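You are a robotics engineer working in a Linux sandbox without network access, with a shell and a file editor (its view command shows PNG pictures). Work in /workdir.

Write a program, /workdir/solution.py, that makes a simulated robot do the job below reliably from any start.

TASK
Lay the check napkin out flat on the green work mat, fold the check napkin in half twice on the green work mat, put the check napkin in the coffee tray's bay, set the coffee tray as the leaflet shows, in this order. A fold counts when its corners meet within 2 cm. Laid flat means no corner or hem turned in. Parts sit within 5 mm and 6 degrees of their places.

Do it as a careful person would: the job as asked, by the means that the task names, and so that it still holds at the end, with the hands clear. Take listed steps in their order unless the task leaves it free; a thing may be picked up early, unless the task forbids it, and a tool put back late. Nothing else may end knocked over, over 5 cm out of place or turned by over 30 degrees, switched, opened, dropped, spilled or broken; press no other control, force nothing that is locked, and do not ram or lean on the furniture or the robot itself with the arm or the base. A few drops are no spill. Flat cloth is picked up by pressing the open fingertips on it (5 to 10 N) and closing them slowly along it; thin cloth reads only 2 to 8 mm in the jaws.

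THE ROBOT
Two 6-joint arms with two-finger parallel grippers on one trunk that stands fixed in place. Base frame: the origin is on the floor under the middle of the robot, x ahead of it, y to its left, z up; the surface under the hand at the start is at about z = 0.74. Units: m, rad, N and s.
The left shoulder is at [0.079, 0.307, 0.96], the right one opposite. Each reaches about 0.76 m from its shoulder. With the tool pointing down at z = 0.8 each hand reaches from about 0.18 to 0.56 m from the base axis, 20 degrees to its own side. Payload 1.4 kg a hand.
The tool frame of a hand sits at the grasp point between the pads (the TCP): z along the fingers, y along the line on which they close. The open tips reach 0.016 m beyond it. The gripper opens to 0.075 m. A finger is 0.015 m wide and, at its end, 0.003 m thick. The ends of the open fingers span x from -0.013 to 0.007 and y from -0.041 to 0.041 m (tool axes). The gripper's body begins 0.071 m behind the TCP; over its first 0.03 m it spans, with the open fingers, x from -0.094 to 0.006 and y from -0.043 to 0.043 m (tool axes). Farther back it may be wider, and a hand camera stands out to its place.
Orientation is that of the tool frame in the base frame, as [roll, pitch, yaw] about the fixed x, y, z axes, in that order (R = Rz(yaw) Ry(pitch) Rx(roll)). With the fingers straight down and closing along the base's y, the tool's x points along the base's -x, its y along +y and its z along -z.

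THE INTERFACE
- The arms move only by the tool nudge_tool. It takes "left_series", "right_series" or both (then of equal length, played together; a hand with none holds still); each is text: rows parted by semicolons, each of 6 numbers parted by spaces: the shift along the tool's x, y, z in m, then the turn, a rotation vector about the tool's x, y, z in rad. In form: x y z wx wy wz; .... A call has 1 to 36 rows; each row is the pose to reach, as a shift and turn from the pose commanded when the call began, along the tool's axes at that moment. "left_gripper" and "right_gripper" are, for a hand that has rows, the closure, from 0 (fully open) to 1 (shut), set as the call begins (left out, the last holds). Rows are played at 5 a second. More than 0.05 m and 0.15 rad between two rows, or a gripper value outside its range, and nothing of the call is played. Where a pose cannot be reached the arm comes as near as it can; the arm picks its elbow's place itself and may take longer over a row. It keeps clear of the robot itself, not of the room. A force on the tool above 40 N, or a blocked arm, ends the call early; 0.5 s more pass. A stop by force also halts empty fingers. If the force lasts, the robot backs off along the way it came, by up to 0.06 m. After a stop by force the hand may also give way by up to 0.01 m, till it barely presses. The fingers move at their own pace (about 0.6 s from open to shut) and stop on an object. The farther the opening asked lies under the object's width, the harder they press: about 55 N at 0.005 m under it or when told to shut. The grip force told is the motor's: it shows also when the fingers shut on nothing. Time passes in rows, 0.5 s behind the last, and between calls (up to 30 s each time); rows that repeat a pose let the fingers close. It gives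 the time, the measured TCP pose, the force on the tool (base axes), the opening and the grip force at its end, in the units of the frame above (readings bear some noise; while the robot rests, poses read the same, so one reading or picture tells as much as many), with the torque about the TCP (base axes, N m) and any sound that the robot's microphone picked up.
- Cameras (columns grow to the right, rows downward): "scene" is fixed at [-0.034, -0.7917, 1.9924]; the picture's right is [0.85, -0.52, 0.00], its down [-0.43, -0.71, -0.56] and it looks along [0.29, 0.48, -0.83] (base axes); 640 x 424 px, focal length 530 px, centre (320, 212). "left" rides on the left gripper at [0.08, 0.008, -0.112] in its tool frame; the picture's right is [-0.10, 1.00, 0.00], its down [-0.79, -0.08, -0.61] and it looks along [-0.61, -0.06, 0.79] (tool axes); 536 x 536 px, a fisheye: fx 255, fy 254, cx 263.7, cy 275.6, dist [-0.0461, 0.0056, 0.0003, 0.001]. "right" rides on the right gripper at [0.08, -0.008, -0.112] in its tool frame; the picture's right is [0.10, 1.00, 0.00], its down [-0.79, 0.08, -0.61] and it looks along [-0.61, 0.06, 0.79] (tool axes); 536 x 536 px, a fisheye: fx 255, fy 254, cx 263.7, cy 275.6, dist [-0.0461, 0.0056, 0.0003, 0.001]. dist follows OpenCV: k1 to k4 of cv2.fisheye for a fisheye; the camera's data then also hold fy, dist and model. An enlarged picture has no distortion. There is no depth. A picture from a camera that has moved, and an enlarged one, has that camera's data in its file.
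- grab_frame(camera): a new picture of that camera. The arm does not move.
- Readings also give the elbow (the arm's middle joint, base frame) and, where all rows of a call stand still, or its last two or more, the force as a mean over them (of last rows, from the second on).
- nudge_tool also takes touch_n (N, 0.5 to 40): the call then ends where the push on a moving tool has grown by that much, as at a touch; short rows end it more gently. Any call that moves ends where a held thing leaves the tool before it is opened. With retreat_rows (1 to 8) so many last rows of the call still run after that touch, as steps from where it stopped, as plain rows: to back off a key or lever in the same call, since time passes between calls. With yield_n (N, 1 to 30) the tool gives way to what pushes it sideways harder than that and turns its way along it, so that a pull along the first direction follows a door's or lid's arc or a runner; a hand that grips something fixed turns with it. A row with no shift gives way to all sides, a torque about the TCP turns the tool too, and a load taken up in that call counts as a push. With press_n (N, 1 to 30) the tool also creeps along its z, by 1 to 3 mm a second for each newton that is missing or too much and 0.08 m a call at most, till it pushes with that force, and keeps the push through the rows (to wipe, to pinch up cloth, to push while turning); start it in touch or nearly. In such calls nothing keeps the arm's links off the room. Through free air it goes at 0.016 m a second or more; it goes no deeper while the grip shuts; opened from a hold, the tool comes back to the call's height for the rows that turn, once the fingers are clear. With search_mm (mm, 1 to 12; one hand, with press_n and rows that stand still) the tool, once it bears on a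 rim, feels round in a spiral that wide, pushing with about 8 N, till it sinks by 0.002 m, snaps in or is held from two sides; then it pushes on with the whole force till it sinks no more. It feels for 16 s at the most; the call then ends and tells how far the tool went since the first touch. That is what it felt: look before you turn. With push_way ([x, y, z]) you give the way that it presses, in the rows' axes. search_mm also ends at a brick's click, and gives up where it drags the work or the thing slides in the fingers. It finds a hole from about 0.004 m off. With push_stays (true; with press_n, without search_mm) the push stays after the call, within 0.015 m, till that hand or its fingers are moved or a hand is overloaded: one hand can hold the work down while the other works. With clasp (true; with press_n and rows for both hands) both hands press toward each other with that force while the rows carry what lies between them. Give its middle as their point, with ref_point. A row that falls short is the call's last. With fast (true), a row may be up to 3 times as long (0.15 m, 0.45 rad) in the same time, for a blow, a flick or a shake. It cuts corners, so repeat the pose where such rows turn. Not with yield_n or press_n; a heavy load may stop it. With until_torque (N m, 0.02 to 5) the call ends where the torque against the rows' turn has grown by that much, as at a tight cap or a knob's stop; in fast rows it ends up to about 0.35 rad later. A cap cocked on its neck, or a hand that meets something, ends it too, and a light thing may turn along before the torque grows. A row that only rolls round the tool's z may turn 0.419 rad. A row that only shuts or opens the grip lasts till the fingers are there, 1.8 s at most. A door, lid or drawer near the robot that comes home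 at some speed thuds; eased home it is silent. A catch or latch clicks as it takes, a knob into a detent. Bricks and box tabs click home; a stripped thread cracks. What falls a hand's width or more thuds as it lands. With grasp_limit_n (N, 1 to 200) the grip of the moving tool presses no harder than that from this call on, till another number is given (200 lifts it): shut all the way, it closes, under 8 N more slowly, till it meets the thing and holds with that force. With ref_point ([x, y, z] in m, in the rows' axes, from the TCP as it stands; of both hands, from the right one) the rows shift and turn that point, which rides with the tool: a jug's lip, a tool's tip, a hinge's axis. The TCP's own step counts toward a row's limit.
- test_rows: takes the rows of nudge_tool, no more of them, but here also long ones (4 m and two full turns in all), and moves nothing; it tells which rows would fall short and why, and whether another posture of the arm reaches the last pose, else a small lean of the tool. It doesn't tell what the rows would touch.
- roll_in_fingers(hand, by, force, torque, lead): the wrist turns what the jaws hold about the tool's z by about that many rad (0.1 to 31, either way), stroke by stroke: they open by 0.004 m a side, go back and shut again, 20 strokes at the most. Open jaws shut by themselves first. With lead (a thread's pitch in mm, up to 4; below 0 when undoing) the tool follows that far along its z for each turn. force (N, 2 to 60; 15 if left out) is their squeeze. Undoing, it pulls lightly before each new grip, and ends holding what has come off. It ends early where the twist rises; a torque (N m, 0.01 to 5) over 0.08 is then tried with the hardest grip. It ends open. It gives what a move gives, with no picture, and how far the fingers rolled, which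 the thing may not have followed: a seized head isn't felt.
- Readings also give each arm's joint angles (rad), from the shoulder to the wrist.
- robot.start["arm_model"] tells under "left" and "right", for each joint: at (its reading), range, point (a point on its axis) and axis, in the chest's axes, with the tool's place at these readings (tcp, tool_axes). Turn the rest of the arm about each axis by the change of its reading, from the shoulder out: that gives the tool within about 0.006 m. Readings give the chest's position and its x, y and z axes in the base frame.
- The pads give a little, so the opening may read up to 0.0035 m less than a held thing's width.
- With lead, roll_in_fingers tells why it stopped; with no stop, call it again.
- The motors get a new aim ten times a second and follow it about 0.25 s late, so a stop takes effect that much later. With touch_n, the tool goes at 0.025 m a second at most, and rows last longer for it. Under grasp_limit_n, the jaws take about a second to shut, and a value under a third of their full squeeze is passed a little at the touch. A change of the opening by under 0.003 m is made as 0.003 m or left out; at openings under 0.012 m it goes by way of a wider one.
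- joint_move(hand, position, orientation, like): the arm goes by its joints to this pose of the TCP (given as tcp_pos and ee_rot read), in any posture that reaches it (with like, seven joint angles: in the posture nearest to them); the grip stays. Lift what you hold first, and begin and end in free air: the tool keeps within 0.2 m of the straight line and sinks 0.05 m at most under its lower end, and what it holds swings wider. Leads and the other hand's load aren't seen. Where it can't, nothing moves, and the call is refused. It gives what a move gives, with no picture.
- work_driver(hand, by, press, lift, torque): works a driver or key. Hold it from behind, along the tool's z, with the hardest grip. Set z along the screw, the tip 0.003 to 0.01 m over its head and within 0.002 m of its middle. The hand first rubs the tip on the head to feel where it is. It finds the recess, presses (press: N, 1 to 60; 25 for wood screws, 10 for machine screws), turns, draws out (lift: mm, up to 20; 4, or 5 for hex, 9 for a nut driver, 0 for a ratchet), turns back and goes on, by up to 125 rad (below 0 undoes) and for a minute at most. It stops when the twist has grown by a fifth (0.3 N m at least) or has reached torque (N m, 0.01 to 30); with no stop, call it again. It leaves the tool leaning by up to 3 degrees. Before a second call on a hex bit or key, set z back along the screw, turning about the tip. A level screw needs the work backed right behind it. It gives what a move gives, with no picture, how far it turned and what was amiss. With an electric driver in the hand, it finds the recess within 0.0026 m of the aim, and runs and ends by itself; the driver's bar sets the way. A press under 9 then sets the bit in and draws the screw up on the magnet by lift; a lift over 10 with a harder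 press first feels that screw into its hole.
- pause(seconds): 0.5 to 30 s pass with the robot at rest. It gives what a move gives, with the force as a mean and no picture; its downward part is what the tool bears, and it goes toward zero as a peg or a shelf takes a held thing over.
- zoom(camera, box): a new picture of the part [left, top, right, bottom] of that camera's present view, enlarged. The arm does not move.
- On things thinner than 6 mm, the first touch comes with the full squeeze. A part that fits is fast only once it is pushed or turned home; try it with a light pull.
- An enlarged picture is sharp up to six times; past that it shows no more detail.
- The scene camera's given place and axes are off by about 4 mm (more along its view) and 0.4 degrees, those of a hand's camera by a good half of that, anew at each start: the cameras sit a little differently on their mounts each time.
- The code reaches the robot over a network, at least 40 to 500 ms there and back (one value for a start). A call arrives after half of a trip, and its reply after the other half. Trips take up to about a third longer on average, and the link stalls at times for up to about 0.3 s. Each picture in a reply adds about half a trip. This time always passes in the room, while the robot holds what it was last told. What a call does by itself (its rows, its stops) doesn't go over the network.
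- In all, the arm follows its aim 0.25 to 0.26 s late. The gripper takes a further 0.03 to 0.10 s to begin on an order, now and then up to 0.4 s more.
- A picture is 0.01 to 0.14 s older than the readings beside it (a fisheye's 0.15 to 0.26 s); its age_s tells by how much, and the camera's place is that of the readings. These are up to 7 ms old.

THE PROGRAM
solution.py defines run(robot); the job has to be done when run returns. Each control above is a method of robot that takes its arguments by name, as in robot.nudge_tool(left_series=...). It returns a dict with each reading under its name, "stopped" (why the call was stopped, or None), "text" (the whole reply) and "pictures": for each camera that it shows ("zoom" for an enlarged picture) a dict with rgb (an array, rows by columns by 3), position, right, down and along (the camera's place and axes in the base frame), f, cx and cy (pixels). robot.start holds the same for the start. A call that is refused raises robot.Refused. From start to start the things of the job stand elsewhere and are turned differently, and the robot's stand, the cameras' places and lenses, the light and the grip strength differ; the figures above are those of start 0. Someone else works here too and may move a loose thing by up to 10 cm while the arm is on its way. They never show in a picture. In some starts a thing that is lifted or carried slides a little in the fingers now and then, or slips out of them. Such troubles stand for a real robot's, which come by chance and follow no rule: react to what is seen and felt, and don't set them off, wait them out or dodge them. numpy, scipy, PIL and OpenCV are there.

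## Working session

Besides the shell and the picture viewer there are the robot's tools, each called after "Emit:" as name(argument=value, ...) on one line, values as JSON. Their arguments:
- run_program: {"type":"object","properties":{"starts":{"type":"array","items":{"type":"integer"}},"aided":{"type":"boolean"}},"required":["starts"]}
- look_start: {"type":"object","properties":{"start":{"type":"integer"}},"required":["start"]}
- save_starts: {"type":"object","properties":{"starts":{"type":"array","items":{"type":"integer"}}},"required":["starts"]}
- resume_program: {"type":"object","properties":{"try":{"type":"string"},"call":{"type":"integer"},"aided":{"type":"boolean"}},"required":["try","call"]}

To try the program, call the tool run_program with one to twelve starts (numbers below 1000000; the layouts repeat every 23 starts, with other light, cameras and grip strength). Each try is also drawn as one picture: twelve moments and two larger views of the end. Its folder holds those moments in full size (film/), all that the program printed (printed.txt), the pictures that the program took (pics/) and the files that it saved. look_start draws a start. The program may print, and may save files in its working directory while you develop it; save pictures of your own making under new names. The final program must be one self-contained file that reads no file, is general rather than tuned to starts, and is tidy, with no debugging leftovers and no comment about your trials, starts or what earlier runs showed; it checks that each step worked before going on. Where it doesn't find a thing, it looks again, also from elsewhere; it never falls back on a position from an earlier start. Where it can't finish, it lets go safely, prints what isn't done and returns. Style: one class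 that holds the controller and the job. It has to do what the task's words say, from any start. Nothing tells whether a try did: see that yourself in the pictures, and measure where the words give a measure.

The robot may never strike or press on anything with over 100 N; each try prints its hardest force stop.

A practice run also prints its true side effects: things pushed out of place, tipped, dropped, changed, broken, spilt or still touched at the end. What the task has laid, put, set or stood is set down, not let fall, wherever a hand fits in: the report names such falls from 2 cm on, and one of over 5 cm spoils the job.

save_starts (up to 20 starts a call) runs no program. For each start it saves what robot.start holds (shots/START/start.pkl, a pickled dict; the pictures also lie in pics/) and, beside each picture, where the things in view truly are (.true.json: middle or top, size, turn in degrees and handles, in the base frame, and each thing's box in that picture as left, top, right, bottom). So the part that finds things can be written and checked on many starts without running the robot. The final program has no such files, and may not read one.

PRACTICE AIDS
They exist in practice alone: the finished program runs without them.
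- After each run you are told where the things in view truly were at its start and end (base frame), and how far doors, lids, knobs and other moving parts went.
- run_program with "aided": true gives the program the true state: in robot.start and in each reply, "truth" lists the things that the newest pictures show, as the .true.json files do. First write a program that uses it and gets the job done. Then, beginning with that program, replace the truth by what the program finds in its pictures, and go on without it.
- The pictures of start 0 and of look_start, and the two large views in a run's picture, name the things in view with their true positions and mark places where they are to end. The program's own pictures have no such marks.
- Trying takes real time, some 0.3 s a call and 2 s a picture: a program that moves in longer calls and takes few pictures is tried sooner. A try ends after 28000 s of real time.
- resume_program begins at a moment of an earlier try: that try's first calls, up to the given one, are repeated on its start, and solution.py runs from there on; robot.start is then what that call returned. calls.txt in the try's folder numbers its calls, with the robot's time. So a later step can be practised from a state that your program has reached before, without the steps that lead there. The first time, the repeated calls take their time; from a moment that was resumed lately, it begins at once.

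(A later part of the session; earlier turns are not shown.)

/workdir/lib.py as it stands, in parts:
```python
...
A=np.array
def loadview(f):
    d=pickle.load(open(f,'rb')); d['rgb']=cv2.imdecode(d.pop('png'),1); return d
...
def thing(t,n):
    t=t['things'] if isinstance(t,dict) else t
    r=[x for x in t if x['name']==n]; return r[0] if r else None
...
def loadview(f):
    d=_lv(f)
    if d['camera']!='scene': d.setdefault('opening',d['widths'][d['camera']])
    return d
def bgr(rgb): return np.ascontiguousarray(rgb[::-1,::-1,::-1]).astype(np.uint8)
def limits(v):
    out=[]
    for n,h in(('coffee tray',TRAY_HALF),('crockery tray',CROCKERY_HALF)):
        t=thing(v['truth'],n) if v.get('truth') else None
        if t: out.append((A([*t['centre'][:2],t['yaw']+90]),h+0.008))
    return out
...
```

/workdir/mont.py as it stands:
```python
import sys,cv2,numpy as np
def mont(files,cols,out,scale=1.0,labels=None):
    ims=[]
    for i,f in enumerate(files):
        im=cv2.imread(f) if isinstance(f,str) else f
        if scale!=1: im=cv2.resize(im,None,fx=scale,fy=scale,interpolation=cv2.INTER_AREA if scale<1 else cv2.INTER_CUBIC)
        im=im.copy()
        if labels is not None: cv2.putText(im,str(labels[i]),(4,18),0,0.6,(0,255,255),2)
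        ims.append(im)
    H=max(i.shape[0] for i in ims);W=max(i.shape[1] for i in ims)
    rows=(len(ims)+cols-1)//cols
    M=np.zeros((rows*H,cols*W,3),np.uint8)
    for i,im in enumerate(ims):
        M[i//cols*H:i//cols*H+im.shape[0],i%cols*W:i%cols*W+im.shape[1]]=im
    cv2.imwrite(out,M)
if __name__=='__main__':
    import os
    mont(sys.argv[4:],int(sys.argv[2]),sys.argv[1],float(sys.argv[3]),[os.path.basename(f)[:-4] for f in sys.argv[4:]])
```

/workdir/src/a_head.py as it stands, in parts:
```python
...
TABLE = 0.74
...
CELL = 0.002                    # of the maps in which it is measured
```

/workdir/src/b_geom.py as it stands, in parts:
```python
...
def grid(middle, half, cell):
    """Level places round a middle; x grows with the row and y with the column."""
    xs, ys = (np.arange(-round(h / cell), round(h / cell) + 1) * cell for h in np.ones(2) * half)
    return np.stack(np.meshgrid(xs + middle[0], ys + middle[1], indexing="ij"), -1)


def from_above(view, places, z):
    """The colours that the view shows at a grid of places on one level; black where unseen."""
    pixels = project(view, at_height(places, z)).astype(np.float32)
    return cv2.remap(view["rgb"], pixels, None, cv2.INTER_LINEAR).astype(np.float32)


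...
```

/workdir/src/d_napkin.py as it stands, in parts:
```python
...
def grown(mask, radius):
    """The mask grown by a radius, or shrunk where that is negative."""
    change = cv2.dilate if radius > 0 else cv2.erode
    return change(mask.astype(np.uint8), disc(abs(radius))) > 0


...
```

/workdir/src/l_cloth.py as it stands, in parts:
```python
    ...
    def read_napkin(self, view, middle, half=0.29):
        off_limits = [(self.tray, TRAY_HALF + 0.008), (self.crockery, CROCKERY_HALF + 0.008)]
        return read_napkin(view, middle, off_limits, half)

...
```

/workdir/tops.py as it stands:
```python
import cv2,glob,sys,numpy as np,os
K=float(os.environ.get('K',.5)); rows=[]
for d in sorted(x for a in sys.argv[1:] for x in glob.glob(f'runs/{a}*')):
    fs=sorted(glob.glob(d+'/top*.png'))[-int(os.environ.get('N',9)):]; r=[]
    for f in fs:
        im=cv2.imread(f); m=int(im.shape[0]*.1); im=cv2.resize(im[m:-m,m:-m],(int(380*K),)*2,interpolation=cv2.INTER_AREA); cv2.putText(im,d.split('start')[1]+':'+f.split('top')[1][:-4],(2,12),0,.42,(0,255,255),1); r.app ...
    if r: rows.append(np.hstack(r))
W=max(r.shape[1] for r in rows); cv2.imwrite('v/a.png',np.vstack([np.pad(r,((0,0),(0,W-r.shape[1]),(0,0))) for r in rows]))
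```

```bash
cd /workdir; for d in runs/111*; do echo == $d; grep -E '^QUAD|^L |^FAILED|^MISS|^FINGER|^FOLD2|^END|^SLIP|^W |^TROUBLE' $d/log.txt | cut -c1-200 | grep -v smoothed; done; K=.42 N=16 python3 tops.py 111
```

```text
== runs/111_start55
FINGER right 0.0018000000000000013
FINGER left -0.000700000000000001
QUAD area 0.230 short [62, 6, 1, 19] stray 28 sides [116, 137, 185, 351] skew 55 last None 0
L folds None open 0.22 y [116, 0, -100, -23] x [22, 0, -128, 35] z [1, 0, 1, 7] D [42, 118, 140, 162, 180, 263] top 68 hz 297 t 39.1
W [0.0018, 0.0024]
QUAD area 0.571 short [0, 84, 7, 3] stray 31 sides [231, 283, 293, 416] skew -244 last tips 0
L folds None open 0.56 y [176, 0, -261, -97] x [-206, 0, -203, -77] z [4, 3, 1, 3] D [124, 207, 271, 302, 331, 437] top 23 hz 300 t 75.6
W [0.0016]
W [0.0018]
QUAD area 0.994 short [10, 6, 3, 3] stray 9 sides [317, 326, 327, 331] skew -3 last hem 1
L folds None open 0.94 y [-13, 0, -329, -336] x [-312, 0, 20, -303] z [1, 2, 1, 1] D [312, 323, 323, 330, 452, 458] top 10 hz 299 t 124.2
W [0.0016, 0.0018]
QUAD area 0.613 short [1, 2, 4, 2] stray 5 sides [189, 194, 332, 346] skew -4 last sides 0
L folds None open 0.57 y [2, 0, -327, -323] x [-66, 0, 4, -57] z [13, 3, 1, 1] D [61, 67, 325, 327, 328, 337] top 13 hz 297 t 158.5
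W [0.0016]
W [0.0015]
QUAD area 0.981 short [8, 2, 6, 13] stray 18 sides [311, 324, 324, 333] skew -10 last hem 1
L folds None open 0.91 y [6, 0, -331, -322] x [-294, 0, 18, -312] z [1, 1, 1, 1] D [294, 328, 330, 331, 448, 459] top 27 hz 298 t 204.4
QUAD area 0.949 short [9, 8, 3, 1] stray 21 sides [296, 325, 325, 326] skew 27 last turn 1
L folds None open 0.91 y [-302, 0, 44, -277] x [17, 0, 320, 346] z [1, 1, 1, 1] D [302, 322, 323, 330, 443, 460] top 27 hz 340 t 222.1
W [0.0019, 0.0016]
QUAD area 0.567 short [4, 9, 4, 1] stray 6 sides [175, 180, 337, 341] skew -2 last sides 1
L folds None open 0.55 y [-331, 0, 11, -320] x [-14, 0, 29, 26] z [2, 1, 1, 1] D [31, 41, 321, 331, 331, 345] top 19 hz 298 t 253.6
W [0.0019]
W [0.0019]
QUAD area 1.037 short [4, 5, 5, 5] stray 4 sides [330, 330, 334, 336] skew 11 last hem 2
L folds 0 open 0.98 y [-330, 0, 10, -319] x [2, 0, 326, 331] z [1, 1, 1, 1] D [326, 329, 329, 330, 460, 470] top 7 hz 299 t 298.5
END Traceback (most recent call last):
L end open 0.97 y [-324, 0, -3, -336] x [2, 0, 333, 333] z [1, 1, 1, 1] D [324, 331, 333, 333, 461, 473] top 7 hz 114 t 308.5
== runs/111_start56
FINGER right 0.0003999999999999993
FINGER left -0.0011999999999999997
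QUAD area 0.222 short [47, 4, 4, 21] stray 27 sides [81, 159, 189, 346] skew 86 last None 0
L folds None open 0.2 y [117, 0, -106, -20] x [31, 0, -117, 38] z [3, 0, 1, 11] D [44, 121, 137, 158, 178, 268] top 75 hz 296 t 46.5
W [0.0019, 0.0021]
QUAD area 0.556 short [101, 1, 2, 17] stray 33 sides [180, 249, 279, 522] skew 29 last tips 0
L folds None open 0.53 y [116, 0, -293, -113] x [-179, 0, -155, -51] z [22, 2, 1, 3] D [124, 208, 214, 263, 331, 410] top 28 hz 301 t 87.1
W [0.0018]
W [0.0019]
QUAD area 1.018 short [5, 6, 3, 5] stray 8 sides [325, 328, 329, 333] skew -20 last hem 1
L folds 0 open 0.94 y [-17, 0, -327, -337] x [-317, 0, 28, -298] z [11, 2, 1, 1] D [318, 321, 326, 328, 450, 464] top 15 hz 298 t 138.7
MISS left [0.3 0. ] [0.03, -0.16, -0.05] 0.0338
MISS right [-0.8 -0.1] [-0.04, 0.1, 0.0] 0.0344
W [0.0019, 0.0018]
QUAD area 0.523 short [2, 4, 0, 1] stray 4 sides [161, 165, 338, 338] skew -7 last None 1
L folds 1 open 0.5 y [6, 0, -327, -321] x [0, 0, 13, 7] z [1, 11, 1, 1] D [8, 12, 321, 327, 327, 333] top 11 hz 299 t 178.8
MISS right [ 0.  -1.5] [-0.29, 0.09, -0.01] 0.0536
SLIP
W [0.0022]
FOLD2 held [-83.1 -42.1] dragged [1.6 4.9] shift [ 0.6 -4. ] landing [ 0.4157 -0.205 ]
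L out open 0.26 y [25, 0, 4, 7] x [4, 0, 3, -3] z [17, 2, 1, 1] D [5, 7, 8, 25, 26, 29] top 23 hz 73 t 213.3
QUAD area 0.270 short [0, 7, 3, 2] stray 3 sides [164, 168, 170, 173] skew -2 last None 1
L folds 2 open 0.27 y [15, 0, 3, 7] x [5, 0, 2, -4] z [12, 2, 1, 1] D [4, 7, 8, 16, 17, 19] top 14 hz 299 t 244.1
W [0.0024]
L gripped open 0.23 y [14, 0, 1, 6] x [5, 0, 2, -2] z [10, 2, 1, 1] D [2, 6, 6, 14, 16, 17] top 34 hz 11 t 257.7
L down open 0.23 y [-1, 0, 1, -3] x [-11, 0, -1, -5] z [15, 8, 7, 7] D [2, 6, 6, 10, 13, 13] top 36 hz 19 t 265.6
L bay open 0.26 y [-2, 0, 2, -2] x [-13, 0, -2, -6] z [17, 8, 7, 7] D [3, 6, 6, 12, 15, 16] top 25 hz 261 t 276.6
QUAD area 0.256 short [1, 7, 6, 4] stray 5 sides [160, 164, 164, 172] skew 7 last None 1
L bay at [20.  4.] 2
L end open 0.26 y [-2, 0, 2, -2] x [-13, 0, -2, -6] z [17, 8, 7, 7] D [3, 6, 6, 12, 15, 16] top 25 hz 261 t 276.6
== runs/111_start57
FINGER right 0.0
FINGER left -0.00040000000000000105
QUAD area 0.220 short [49, 6, 5, 32] stray 26 sides [94, 152, 192, 365] skew 73 last None 0
L folds None open 0.2 y [117, 0, -106, -20] x [31, 0, -117, 38] z [3, 0, 1, 11] D [44, 121, 137, 158, 178, 268] top 75 hz 299 t 40.9
W [0.0026, 0.0019]
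QUAD area 0.588 short [26, 4, 4, 10] stray 33 sides [112, 276, 285, 434] skew -92 last tips 0
L folds None open 0.57 y [157, 0, -291, -130] x [-175, 0, -119, -40] z [3, 1, 1, 3] D [136, 179, 235, 314, 317, 451] top 17 hz 300 t 81.0
W [0.0014]
W [0.0019]
QUAD area 1.028 short [4, 3, 7, 2] stray 6 sides [327, 328, 334, 334] skew -9 last hem 1
L folds 0 open 0.97 y [14, 0, -323, -317] x [-311, 0, 21, -311] z [1, 1, 1, 1] D [311, 324, 331, 332, 444, 473] top 10 hz 301 t 130.4
MISS left [-13.1  -0.3] [0.0, -0.15, -0.02] 0.0341
MISS left [6.7 0.1] [-0.02, -0.08, -0.03] 0.0341
MISS left [-2.5 -0.1] [0.0, -0.07, 0.02] 0.0341
MISS right [-2.8 -0. ] [-0.04, 0.12, 0.02] 0.0338
MISS right [0.7 0. ] [0.0, 0.05, -0.01] 0.0338
W [0.0017, 0.0019]
QUAD area 0.523 short [2, 2, 8, 1] stray 4 sides [164, 165, 334, 339] skew -2 last None 1
L folds 1 open 0.51 y [11, 0, -327, -319] x [-1, 0, -13, -16] z [1, 1, 1, 1] D [9, 11, 319, 327, 330, 338] top 9 hz 296 t 186.2
MISS right [ 0.6 11.7] [0.24, 0.02, -0.01] 0.0538
MISS right [0.4 9.8] [0.33, -0.02, -0.07] 0.0538
MISS right [0.3 7.2] [0.25, -0.04, 0.05] 0.0538
W [0.0024]
FOLD2 held [-99.4 -16.8] dragged [  3.8 -10.4] shift [ 1.1 -2. ] landing [ 0.3599 -0.2147]
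L out open 0.23 y [18, 0, -19, -14] x [5, 0, 16, 12] z [8, 11, 1, 1] D [6, 19, 21, 27, 33, 39] top 31 hz 74 t 226.6
QUAD area 0.289 short [5, 9, 3, 5] stray 6 sides [157, 169, 186, 192] skew 24 last None 1
L folds None open 0.29 y [-10, 0, 26, 31] x [-5, 0, -3, -6] z [16, 5, 1, 1] D [6, 16, 26, 32, 39, 44] top 18 hz 302 t 256.8
W [0.0067, 0.0017]
QUAD area 0.589 short [10, 4, 60, 8] stray 32 sides [141, 260, 326, 342] skew -80 last tips 0
L folds None open 0.55 y [110, 0, 148, 265] x [-21, 0, 120, -58] z [14, 20, 1, 1] D [112, 147, 160, 191, 213, 272] top 35 hz 300 t 298.1
W [0.0019, 0.0019]
QUAD area 0.606 short [68, 4, 104, 2] stray 38 sides [241, 310, 366, 413] skew -282 last tips 0
L folds None open 0.58 y [197, 0, 175, 362] x [113, 0, 219, -1] z [1, 18, 1, 1] D [108, 201, 228, 281, 289, 362] top 25 hz 300 t 331.8
QUAD area 0.597 short [4, 73, 9, 90] stray 37 sides [217, 311, 373, 401] skew -261 last turn 0
L folds None open 0.58 y [222, 0, 280, 260] x [-42, 0, 47, -239] z [1, 19, 1, 1] D [106, 201, 227, 284, 287, 354] top 25 hz 339 t 347.8
W [0.0012]
W [0.0019]
END Traceback (most recent call last):
L end open 0.92 y [17, 0, 320, 310] x [-303, 0, 17, -302] z [1, 14, 2, 15] D [293, 304, 319, 321, 433, 441] top 22 hz 113 t 394.7
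== runs/111_start58
FINGER right -0.0014999999999999996
FINGER left 0.0008000000000000004
QUAD area 0.223 short [56, 2, 3, 44] stray 36 sides [117, 138, 188, 365] skew 27 last None 0
L folds None open 0.21 y [113, 0, -108, -19] x [28, 0, -119, 33] z [2, 0, 1, 32] D [50, 116, 135, 161, 179, 265] top 66 hz 298 t 45.2
W [0.0018, 0.002]
QUAD area 0.584 short [2, 2, 2, 17] stray 28 sides [108, 271, 319, 393] skew -117 last tips 0
L folds None open 0.56 y [151, 0, -290, -133] x [-187, 0, -135, -65] z [1, 1, 1, 2] D [148, 172, 240, 309, 320, 444] top 16 hz 300 t 89.3
W [0.002]
W [0.0015]
QUAD area 1.022 short [6, 3, 4, 5] stray 4 sides [328, 330, 331, 332] skew -19 last hem 1
L folds 0 open 0.96 y [13, 0, -332, -316] x [-320, 0, 2, -325] z [3, 1, 1, 4] D [320, 327, 329, 332, 453, 472] top 8 hz 301 t 141.6
MISS left [-0.4  0. ] [0.07, -0.07, 0.05] 0.034
MISS right [-0.5 -0. ] [0.03, 0.1, 0.02] 0.0343
W [0.0018, 0.002]
QUAD area 0.523 short [2, 4, 8, 0] stray 2 sides [164, 164, 338, 338] skew 3 last None 1
L folds 1 open 0.51 y [9, 0, -331, -324] x [-1, 0, 2, -4] z [1, 4, 1, 1] D [9, 10, 324, 331, 333, 340] top 11 hz 298 t 182.2
MISS right [-0.1 -5.3] [-0.21, 0.01, -0.02] 0.0537
MISS right [-0.  -0.8] [-0.17, 0.05, -0.01] 0.0537
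W [0.003]
FOLD2 held [-77.1 -40. ] dragged [1.4 0.2] shift [ 2.5 -3.4] landing [ 0.3898 -0.1849]
L out open 0.26 y [55, 0, -6, 1] x [-6, 0, -1, -6] z [18, 12, 1, 1] D [9, 13, 13, 56, 57, 64] top 27 hz 73 t 224.8
QUAD area 0.274 short [2, 7, 3, 3] stray 4 sides [167, 167, 173, 174] skew -0 last None 1
L folds 2 open 0.26 y [7, 0, -4, 4] x [0, 0, -4, -10] z [3, 2, 1, 1] D [6, 7, 10, 11, 11, 12] top 13 hz 299 t 256.7
W [0.0022]
L gripped open 0.23 y [6, 0, -4, 4] x [1, 0, -4, -7] z [3, 2, 1, 1] D [6, 6, 8, 8, 9, 11] top 34 hz 13 t 272.6
L down open 0.22 y [-1, 0, 0, -4] x [-5, 0, 4, -2] z [9, 8, 8, 7] D [4, 5, 5, 5, 7, 9] top 38 hz 17 t 280.6
L bay open 0.25 y [-2, 0, -1, -4] x [-5, 0, 4, -2] z [9, 8, 8, 7] D [4, 4, 5, 5, 7, 9] top 25 hz 258 t 292.1
QUAD area 0.254 short [5, 1, 5, 9] stray 7 sides [154, 162, 167, 173] skew 3 last None 1
L bay at [21.  6.] 2
L end open 0.25 y [-2, 0, -1, -4] x [-5, 0, 4, -2] z [9, 8, 8, 7] D [4, 4, 5, 5, 7, 9] top 25 hz 258 t 292.1
== runs/111_start59
FINGER right -0.002
FINGER left -0.0010000000000000009
QUAD area 0.213 short [50, 4, 3, 26] stray 29 sides [79, 154, 191, 348] skew 85 last None 0
L folds None open 0.2 y [117, 0, -106, -20] x [31, 0, -117, 38] z [3, 0, 1, 11] D [44, 121, 137, 158, 178, 268] top 75 hz 299 t 46.0
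W [0.0018, 0.002]
QUAD area 0.578 short [42, 1, 21, 0] stray 30 sides [117, 272, 282, 433] skew -45 last tips 0
L folds None open 0.56 y [156, 0, -272, -102] x [-147, 0, -101, -28] z [3, 1, 1, 2] D [106, 185, 214, 284, 290, 430] top 22 hz 301 t 85.1
W [0.0018]
W [0.0018]
QUAD area 1.012 short [5, 3, 14, 7] stray 7 sides [327, 329, 330, 331] skew -9 last hem 1
L folds None open 0.96 y [18, 0, -304, -311] x [-307, 0, 34, -291] z [1, 1, 1, 1] D [306, 308, 325, 329, 426, 469] top 10 hz 298 t 134.4
QUAD area 0.969 short [9, 3, 4, 15] stray 10 sides [307, 327, 328, 329] skew 31 last turn 0
L folds None open 0.93 y [-305, 0, 20, -285] x [-31, 0, 304, 299] z [1, 1, 1, 1] D [305, 305, 307, 331, 413, 467] top 19 hz 342 t 153.7
W [0.0018, 0.0018]
QUAD area 0.581 short [7, 7, 7, 6] stray 6 sides [171, 201, 331, 340] skew 1 last sides 0
L folds None open 0.57 y [-316, 0, 17, -311] x [9, 0, 69, 51] z [1, 4, 1, 1] D [42, 71, 315, 316, 328, 338] top 19 hz 299 t 186.0
W [0.0018]
W [0.0018]
QUAD area 1.023 short [4, 3, 6, 6] stray 4 sides [324, 329, 332, 335] skew 8 last hem 1
L folds 0 open 0.98 y [-326, 0, 1, -327] x [-1, 0, 332, 324] z [1, 1, 1, 4] D [325, 326, 328, 332, 460, 467] top 7 hz 301 t 234.6
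QUAD area 1.035 short [3, 4, 3, 7] stray 3 sides [330, 330, 333, 335] skew -8 last hem 1
L folds 0 open 0.99 y [-326, 0, -8, -339] x [-6, 0, 334, 326] z [1, 1, 1, 4] D [326, 331, 332, 334, 466, 470] top 8 hz 338 t 247.9
MISS left [-1.1  0. ] [-0.01, -0.05, 0.0] 0.0338
FAILED the napkin has moved
QUAD area 1.028 short [2, 3, 4, 7] stray 3 sides [329, 330, 331, 333] skew -6 last None 1
L folds 0 open 0.99 y [-326, 0, -8, -338] x [-6, 0, 334, 326] z [1, 1, 1, 4] D [326, 330, 332, 334, 466, 470] top 8 hz 300 t 274.7
MISS left [-0.9  0. ] [0.03, -0.04, 0.0] 0.034
MISS right [15.1 -0.4] [-0.08, -0.1, 0.0] 0.0338
MISS right [-15.4   0.4] [-0.07, 0.05, 0.04] 0.034
MISS right [-4.   0.1] [-0.05, 0.08, 0.02] 0.034
W [0.0018, 0.0]
FAILED a pinch came up empty
END Traceback (most recent call last):
L end open 0.93 y [-327, 0, -7, -337] x [-23, 0, 300, 302] z [1, 1, 1, 4] D [300, 325, 328, 330, 453, 455] top 15 hz 230 t 311.7
```

View /workdir/v/a.png

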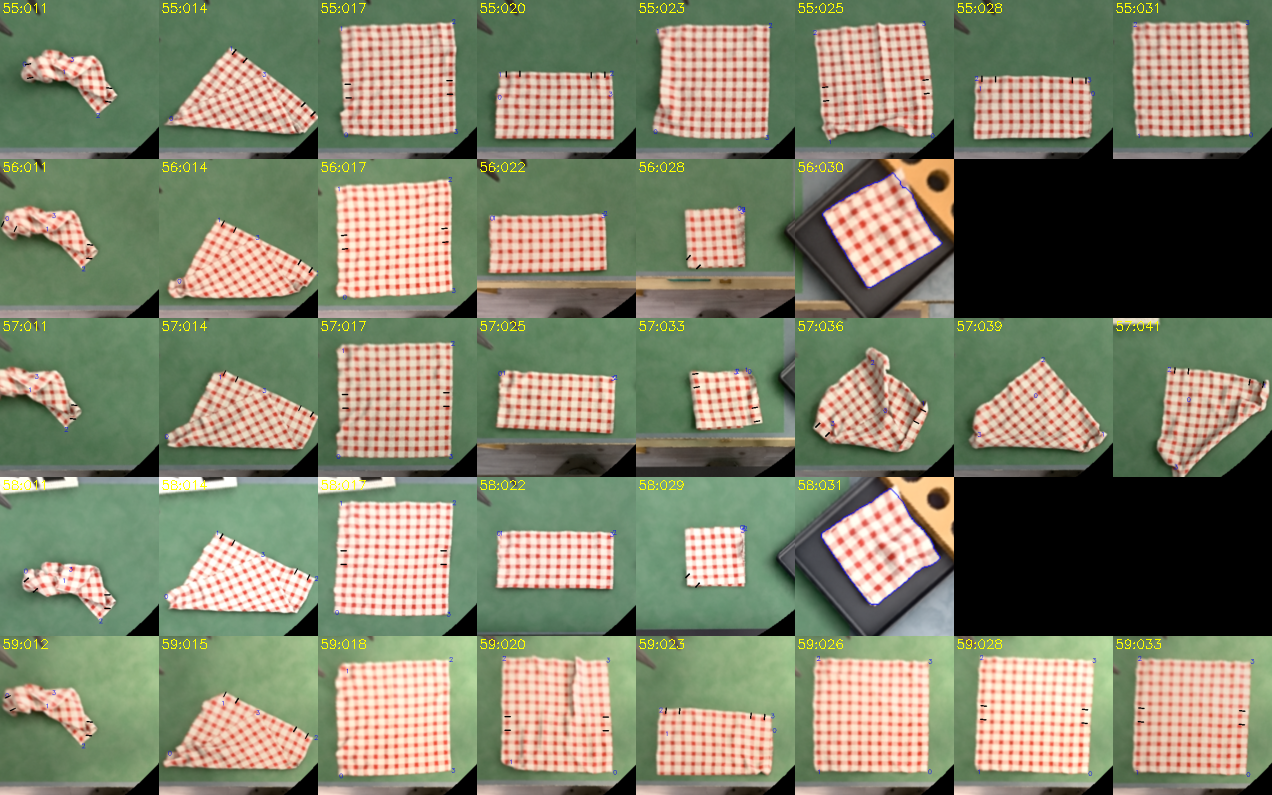

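```bash
cd /workdir && grep -E '^  view|^SHIFT|^MISS|^FAILED' runs/111_start57/log.txt | sed -n '/view 17/,/view 33/p'; grep -E '^  view|^SHIFT|^MISS|^FAILED' runs/111_start59/log.txt | sed -n '/view 28/,$p'; cat > t86.py <<'E'
from lib import *
import sys
ims=[];names=[]
for a in sys.argv[1:]:
    r,vs=a.split(':')
    for k in vs.split(','):
        v=loadview(f'runs/{r}/view{int(k):03d}.pkl')
        n=read_napkin(v,v['hand'][0][:2],limits(v),.22)
        rgb=from_above(v,grid(v['hand'][0][:2],.22,CELL),TABLE+.002)
        if n:
            rgb[~n['free']]*=.5; rgb[grown(n['mask'],.002)&~n['mask']]=(0,0,255)
        ims.append(cv2.resize(bgr(rgb),None,fx=1.35,fy=1.35)); names.append(r[-2:]+':'+k+' z%.0f'%(1000*(v['hand'][0][2]-TABLE)))
mont(ims,5,'v/a.png',1,names)
E
python3 t86.py 111_start57:18,20,21,22,23,27,28,29,31,32 111_start59:30,32,35,37,38
```

```text
  view 17 right find_napkin
  view 18 left refined
SHIFT left [-0.0039 -0.006 ] 0.9636058
  view 19 right refined
SHIFT right [ 0.0006 -0.0002] 0.9813499
  view 20 left refined
SHIFT left [-0.018  -0.0075] 0.758532
MISS left [-13.1  -0.3] [0.0, -0.15, -0.02] 0.0341
  view 21 left refined
SHIFT left [-0.0069 -0.0071] 0.8869287
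MISS left [6.7 0.1] [-0.02, -0.08, -0.03] 0.0341
  view 22 left refined
SHIFT left [-0.0089 -0.005 ] 0.91730183
MISS left [-2.5 -0.1] [0.0, -0.07, 0.02] 0.0341
  view 23 right refined
SHIFT right [-0.0003 -0.002 ] 0.95314896
MISS right [-2.8 -0. ] [-0.04, 0.12, 0.02] 0.0338
  view 24 right refined
SHIFT right [-0.0016 -0.002 ] 0.94942415
MISS right [0.7 0. ] [0.0, 0.05, -0.01] 0.0338
  view 25 right find_napkin
  view 26 right refined
SHIFT right [ 0.0011 -0.002 ] 0.9773263
  view 27 right refined
SHIFT right [-0.0129 -0.013 ] 0.96718407
  view 28 right refined
SHIFT right [0.002  0.0002] 0.96310437
MISS right [ 0.6 11.7] [0.24, 0.02, -0.01] 0.0538
  view 29 right refined
SHIFT right [0.0052 0.0039] 0.9696164
MISS right [0.4 9.8] [0.33, -0.02, -0.07] 0.0538
  view 30 right refined
SHIFT right [0.0004 0.0031] 0.9677187
MISS right [0.3 7.2] [0.25, -0.04, 0.05] 0.0538
  view 31 right refined
SHIFT right [0.0015 0.0046] 0.9760119
  view 32 right refined
SHIFT right [ 0.0053 -0.0058] 0.9708829
  view 33 right find_napkin
  view 28 right find_napkin
  view 29 left refined
SHIFT left [-0.006  -0.0025] 0.9770193
  view 30 right refined
SHIFT right [-0.0003 -0.004 ] 0.98387486
  view 31 left refined
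SHIFT left [-0.0071 -0.002 ] 0.93017024
MISS left [-1.1  0. ] [-0.01, -0.05, 0.0] 0.0338
  view 32 right refined
SHIFT right [-0.014  -0.0054] 0.6008895
FAILED the napkin has moved
  view 33 right find_napkin
  view 34 left refined
SHIFT left [-0.002  -0.0045] 0.9765537
  view 35 right refined
SHIFT right [ 0.0018 -0.008 ] 0.9837573
  view 36 left refined
SHIFT left [-0.0034 -0.004 ] 0.93553615
MISS left [-0.9  0. ] [0.03, -0.04, 0.0] 0.034
  view 37 right refined
SHIFT right [ 0.016 -0.012] 0.78481036
MISS right [15.1 -0.4] [-0.08, -0.1, 0.0] 0.0338
  view 38 right refined
SHIFT right [ 0.0021 -0.01  ] 0.9232748
MISS right [-15.4   0.4] [-0.07, 0.05, 0.04] 0.034
  view 39 right refined
SHIFT right [-0.0013 -0.01  ] 0.9557394
MISS right [-4.   0.1] [-0.05, 0.08, 0.02] 0.034
FAILED a pinch came up empty
```

View /workdir/v/a.png

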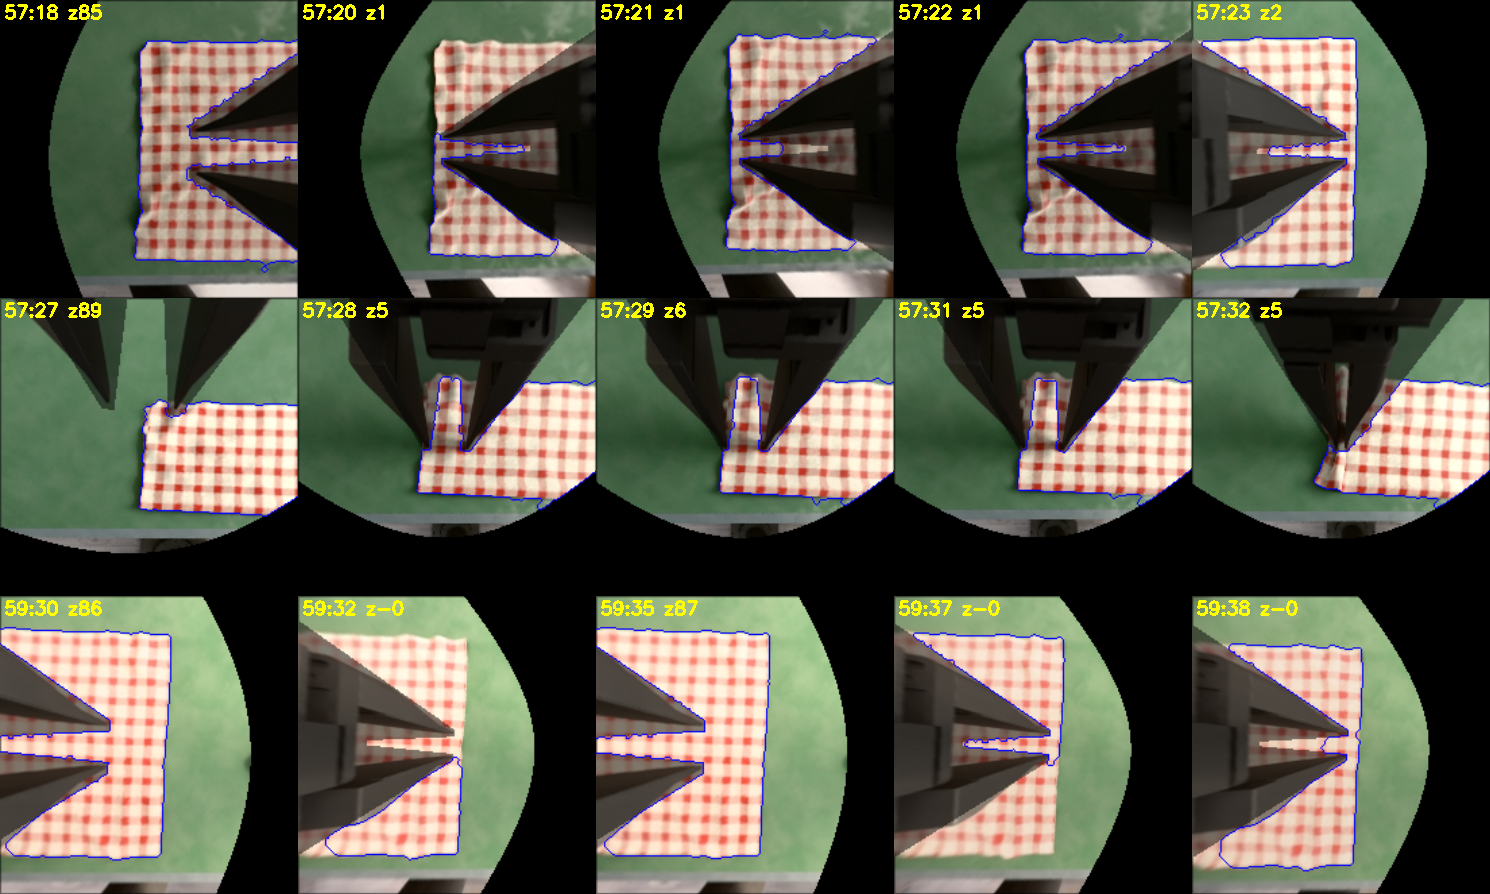

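```bash
cd /workdir && sed -n '/SAVED v25/,/^L out/p' runs/111_start57/log.txt | grep -v '^NAP' | grep -v ' l \[' | cut -c1-150; cat > t87.py <<'E'
from lib import *
import sys
for a in sys.argv[1:]:
    r,vs=a.split(':')
    for k in vs.split(','):
        v=loadview(f'runs/{r}/view{int(k):03d}.pkl'); t=thing(v['truth'],'check napkin')
        print(r[-2:],k,v['by'],'age',v.get('age_s'),'q',v['reading'][0].round(3),(1000*A(t['own_corners'])[:,:2]).round().astype(int).tolist())
E
python3 t87.py 111_start57:25,26,27,28,29,30,31,32,33 111_start56:22,23,24,25,26,27,28 111_start58:22,23,24,25,26,27,28,29
```

```text
SAVED v25 call 138 clock 186.2
QUAD area 0.523 short [2, 2, 8, 1] stray 4 sides [164, 165, 334, 339] skew -2 last None 1
L folds 1 open 0.51 y [11, 0, -327, -319] x [-1, 0, -13, -16] z [1, 1, 1, 1] D [9, 11, 319, 327, 330, 338] top 9 hz 296 t 186.2
  hover<fold_over c139 t 189.6 785 r [ 0.367 -0.182  0.774] err [-1. -1. -1.] F [-0.5, -0.1, 0.2] w 0.054 0.0
  view 26 right refined
SHIFT right [ 0.0011 -0.002 ] 0.9773263
  hover<scoop c141 t 192.8 791 r [0.381 0.087 0.829] err [-1.  3.  4.] F [1.7, 0.8, 0.7] w 0.054 0.0
  view 27 right refined
SHIFT right [-0.0129 -0.013 ] 0.96718407
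  come_down<scoop c143 t 194.4 797 r [0.362 0.066 0.756] err [-7. -5. -6.] F [-1.8, -2.1, -0.4] w 0.054 0.1
  settle<come_down c144 t 195.2 798 r [0.369 0.072 0.763] err [-0.  1.  1.] F [-3.1, -4.2, 0.5] w 0.054 0.1
  press_on_cloth<come_down c145 t 196.6 805 r [0.37  0.073 0.745] err [-0.  1.  3.] F [-1.0, -1.3, 8.9] w 0.0538 0.0
  view 28 right refined
SHIFT right [0.002  0.0002] 0.96310437
MISS right [ 0.6 11.7] [0.24, 0.02, -0.01] 0.0538
  come_down<centre c147 t 198.1 817 r [0.367 0.077 0.756] err [-3. -3. -6.] F [1.8, 2.9, -1.3] w 0.054 0.1
  settle<come_down c148 t 198.9 819 r [0.368 0.078 0.759] err [-2. -2. -3.] F [2.3, 1.9, -0.9] w 0.054 0.1
  settle<come_down c149 t 199.9 821 r [0.369 0.08  0.762] err [-0.  1.  0.] F [2.2, 2.6, -0.8] w 0.054 0.0
  press_on_cloth<come_down c150 t 201.5 831 r [0.368 0.078 0.742] err [-3. -3. -0.] F [0.2, -1.1, 10.0] w 0.0538 0.1
  view 29 right refined
SHIFT right [0.0052 0.0039] 0.9696164
MISS right [0.4 9.8] [0.33, -0.02, -0.07] 0.0538
  come_down<centre c154 t 204.2 849 r [0.371 0.088 0.76 ] err [ 1.  0. -2.] F [-3.1, -3.9, -0.4] w 0.054 0.2
  press_on_cloth<come_down c155 t 205.6 857 r [0.362 0.08  0.745] err [-9. -9.  3.] F [-3.2, -4.3, 10.0] w 0.0538 0.0
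  view 30 right refined
SHIFT right [0.0004 0.0031] 0.9677187
MISS right [0.3 7.2] [0.25, -0.04, 0.05] 0.0538
  view 31 right refined
SHIFT right [0.0015 0.0046] 0.9760119
  press_on_cloth<work_jaws c158 t 207.2 869 r [0.364 0.078 0.745] err [-7. -5.  3.] F [-0.6, -0.9, 9.8] w 0.054 0.1
  jaws<work_jaws c159 t 208.6 876 r [0.364 0.077 0.745] err [-6. -5.  3.] F [-1.9, -1.8, 5.5] w 0.0394 1.0
  press_on_cloth<work_jaws c160 t 209.4 880 r [0.358 0.069 0.736] err [-12.  -6.  -6.] F [-0.2, 0.0, 5.5] w 0.0391 0.2
  jaws<work_jaws c161 t 210.8 887 r [0.367 0.081 0.745] err [-3.  5.  3.] F [0.3, 1.3, 9.8] w 0.0264 1.0
  press_on_cloth<work_jaws c162 t 211.7 891 r [0.371 0.082 0.749] err [ 1. 13.  7.] F [-2.7, -1.5, 6.1] w 0.0262 0.1
  jaws<work_jaws c163 t 212.9 897 r [0.367 0.075 0.745] err [-3.  6.  3.] F [-2.0, -0.5, 6.4] w 0.0122 4.6
  press_on_cloth<work_jaws c164 t 213.8 901 r [0.358 0.066 0.736] err [-11.   4.  -6.] F [-3.7, -1.4, 6.1] w 0.0122 4.6
  jaws<work_jaws c165 t 214.8 907 r [0.37  0.075 0.745] err [ 0. 13.  3.] F [1.3, 3.7, 9.6] w 0.0091 26.8
  view 32 right refined
SHIFT right [ 0.0053 -0.0058] 0.9708829
  jaws<shut_on_cloth c167 t 216.0 918 r [0.37  0.075 0.745] err [ 0. 13.  3.] F [-0.2, 3.1, 9.2] w 0.0091 26.9
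  jaws<shut_on_cloth c168 t 217.3 932 r [0.37  0.073 0.745] err [ 1. 11.  3.] F [0.3, 1.8, 8.9] w 0.0024 57.8
  shut_on_cloth<scoop c169 t 218.5 942 r [0.367 0.064 0.749] err [-3.  1. -3.] F [2.6, 1.7, -0.2] w 0.0024 58.2
W [0.0024]
FOLD2 held [-99.4 -16.8] dragged [  3.8 -10.4] shift [ 1.1 -2. ] landing [ 0.3599 -0.2147]
  fold_over<napkin_step c170 t 223.9 984 r [ 0.359 -0.215  0.752] err [-1. -1. -1.] F [-1.2, 0.6, 1.1] w 0.0024 57.9
  jaws<fold_over c171 t 224.9 990 r [ 0.359 -0.215  0.752] err [-1. -1. -1.] F [-0.8, 0.7, 1.5] w 0.0163 0.1
  fold_over<napkin_step c172 t 226.6 998 r [ 0.358 -0.27   0.815] err [1. 2. 1.] F [0.4, 0.9, -0.3] w 0.0163 0.1
L out open 0.23 y [18, 0, -19, -14] x [5, 0, 16, 12] z [8, 11, 1, 1] D [6, 19, 21, 27, 33, 39] top 31 hz 74 t 226.6
57 25 find_napkin age 0.228 q [ 0.597 -0.005  1.552  1.354  1.56  -0.086] [[457, 104], [458, 93], [445, -234], [442, -226]]
57 26 refined age 0.212 q [0.312 0.665 1.737 0.852 1.576 0.314] [[457, 104], [458, 93], [445, -234], [442, -226]]
57 27 refined age 0.229 q [0.794 1.162 0.576 1.375 1.581 0.787] [[457, 104], [458, 93], [445, -234], [442, -226]]
57 28 refined age 0.244 q [0.794 1.293 0.651 1.279 1.593 0.792] [[457, 104], [458, 93], [445, -234], [442, -226]]
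57 29 refined age 0.227 q [0.806 1.389 0.457 1.381 1.597 0.798] [[457, 104], [458, 93], [445, -234], [442, -226]]
57 30 refined age 0.226 q [0.812 1.278 0.684 1.255 1.587 0.806] [[455, 108], [456, 96], [445, -232], [442, -225]]
57 31 refined age 0.238 q [0.812 1.278 0.684 1.255 1.587 0.806] [[455, 108], [456, 96], [445, -232], [442, -225]]
57 32 refined age 0.223 q [0.791 1.354 0.531 1.351 1.573 0.784] [[448, 116], [452, 105], [441, -217], [438, -211]]
57 33 find_napkin age 0.244 q [ 0.433 -0.23   1.724  1.393  1.559 -0.079] [[445, -248], [450, -238], [447, -212], [444, -207]]
56 22 find_napkin age 0.201 q [ 0.525 -0.033  1.555  1.272  1.614 -0.033] [[484, 84], [484, 78], [497, -249], [491, -243]]
56 23 refined age 0.224 q [0.272 0.703 1.648 0.78  1.6   0.197] [[484, 84], [484, 78], [497, -249], [491, -243]]
56 24 refined age 0.209 q [0.784 1.094 0.705 1.206 1.63  0.702] [[484, 84], [484, 78], [497, -249], [491, -243]]
56 25 refined age 0.202 q [0.782 1.253 0.71  1.105 1.635 0.703] [[484, 84], [483, 77], [497, -249], [491, -243]]
56 26 refined age 0.217 q [0.782 1.253 0.71  1.105 1.635 0.703] [[484, 84], [483, 78], [497, -249], [491, -243]]
56 27 refined age 0.21 q [0.75  1.354 0.518 1.267 1.621 0.665] [[469, 87], [473, 80], [495, -242], [490, -239]]
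56 28 find_napkin age 0.211 q [ 0.412 -0.188  1.693  1.279  1.628 -0.017] [[500, -238], [495, -253], [497, -250], [491, -246]]
58 22 find_napkin age 0.215 q [ 0.62  -0.07   1.6    1.29   1.552 -0.049] [[454, 109], [455, 100], [457, -231], [451, -224]]
58 23 refined age 0.207 q [0.316 0.634 1.784 0.745 1.557 0.286] [[454, 109], [455, 100], [457, -231], [451, -224]]
58 24 refined age 0.198 q [0.824 1.183 0.55  1.365 1.578 0.791] [[454, 109], [455, 100], [457, -231], [451, -224]]
58 25 refined age 0.195 q [0.813 1.391 0.45  1.297 1.587 0.791] [[454, 109], [455, 100], [457, -231], [451, -224]]
58 26 refined age 0.212 q [0.81  1.326 0.583 1.232 1.59  0.78 ] [[451, 107], [453, 98], [457, -231], [451, -224]]
58 27 refined age 0.212 q [0.81  1.326 0.583 1.232 1.59  0.78 ] [[451, 107], [453, 98], [457, -231], [451, -224]]
58 28 refined age 0.22 q [0.778 1.269 0.702 1.194 1.578 0.747] [[434, 103], [442, 94], [457, -230], [450, -223]]
58 29 find_napkin age 0.21 q [ 0.435 -0.265  1.756  1.321  1.548 -0.056] [[462, -222], [462, -229], [458, -233], [452, -225]]
```

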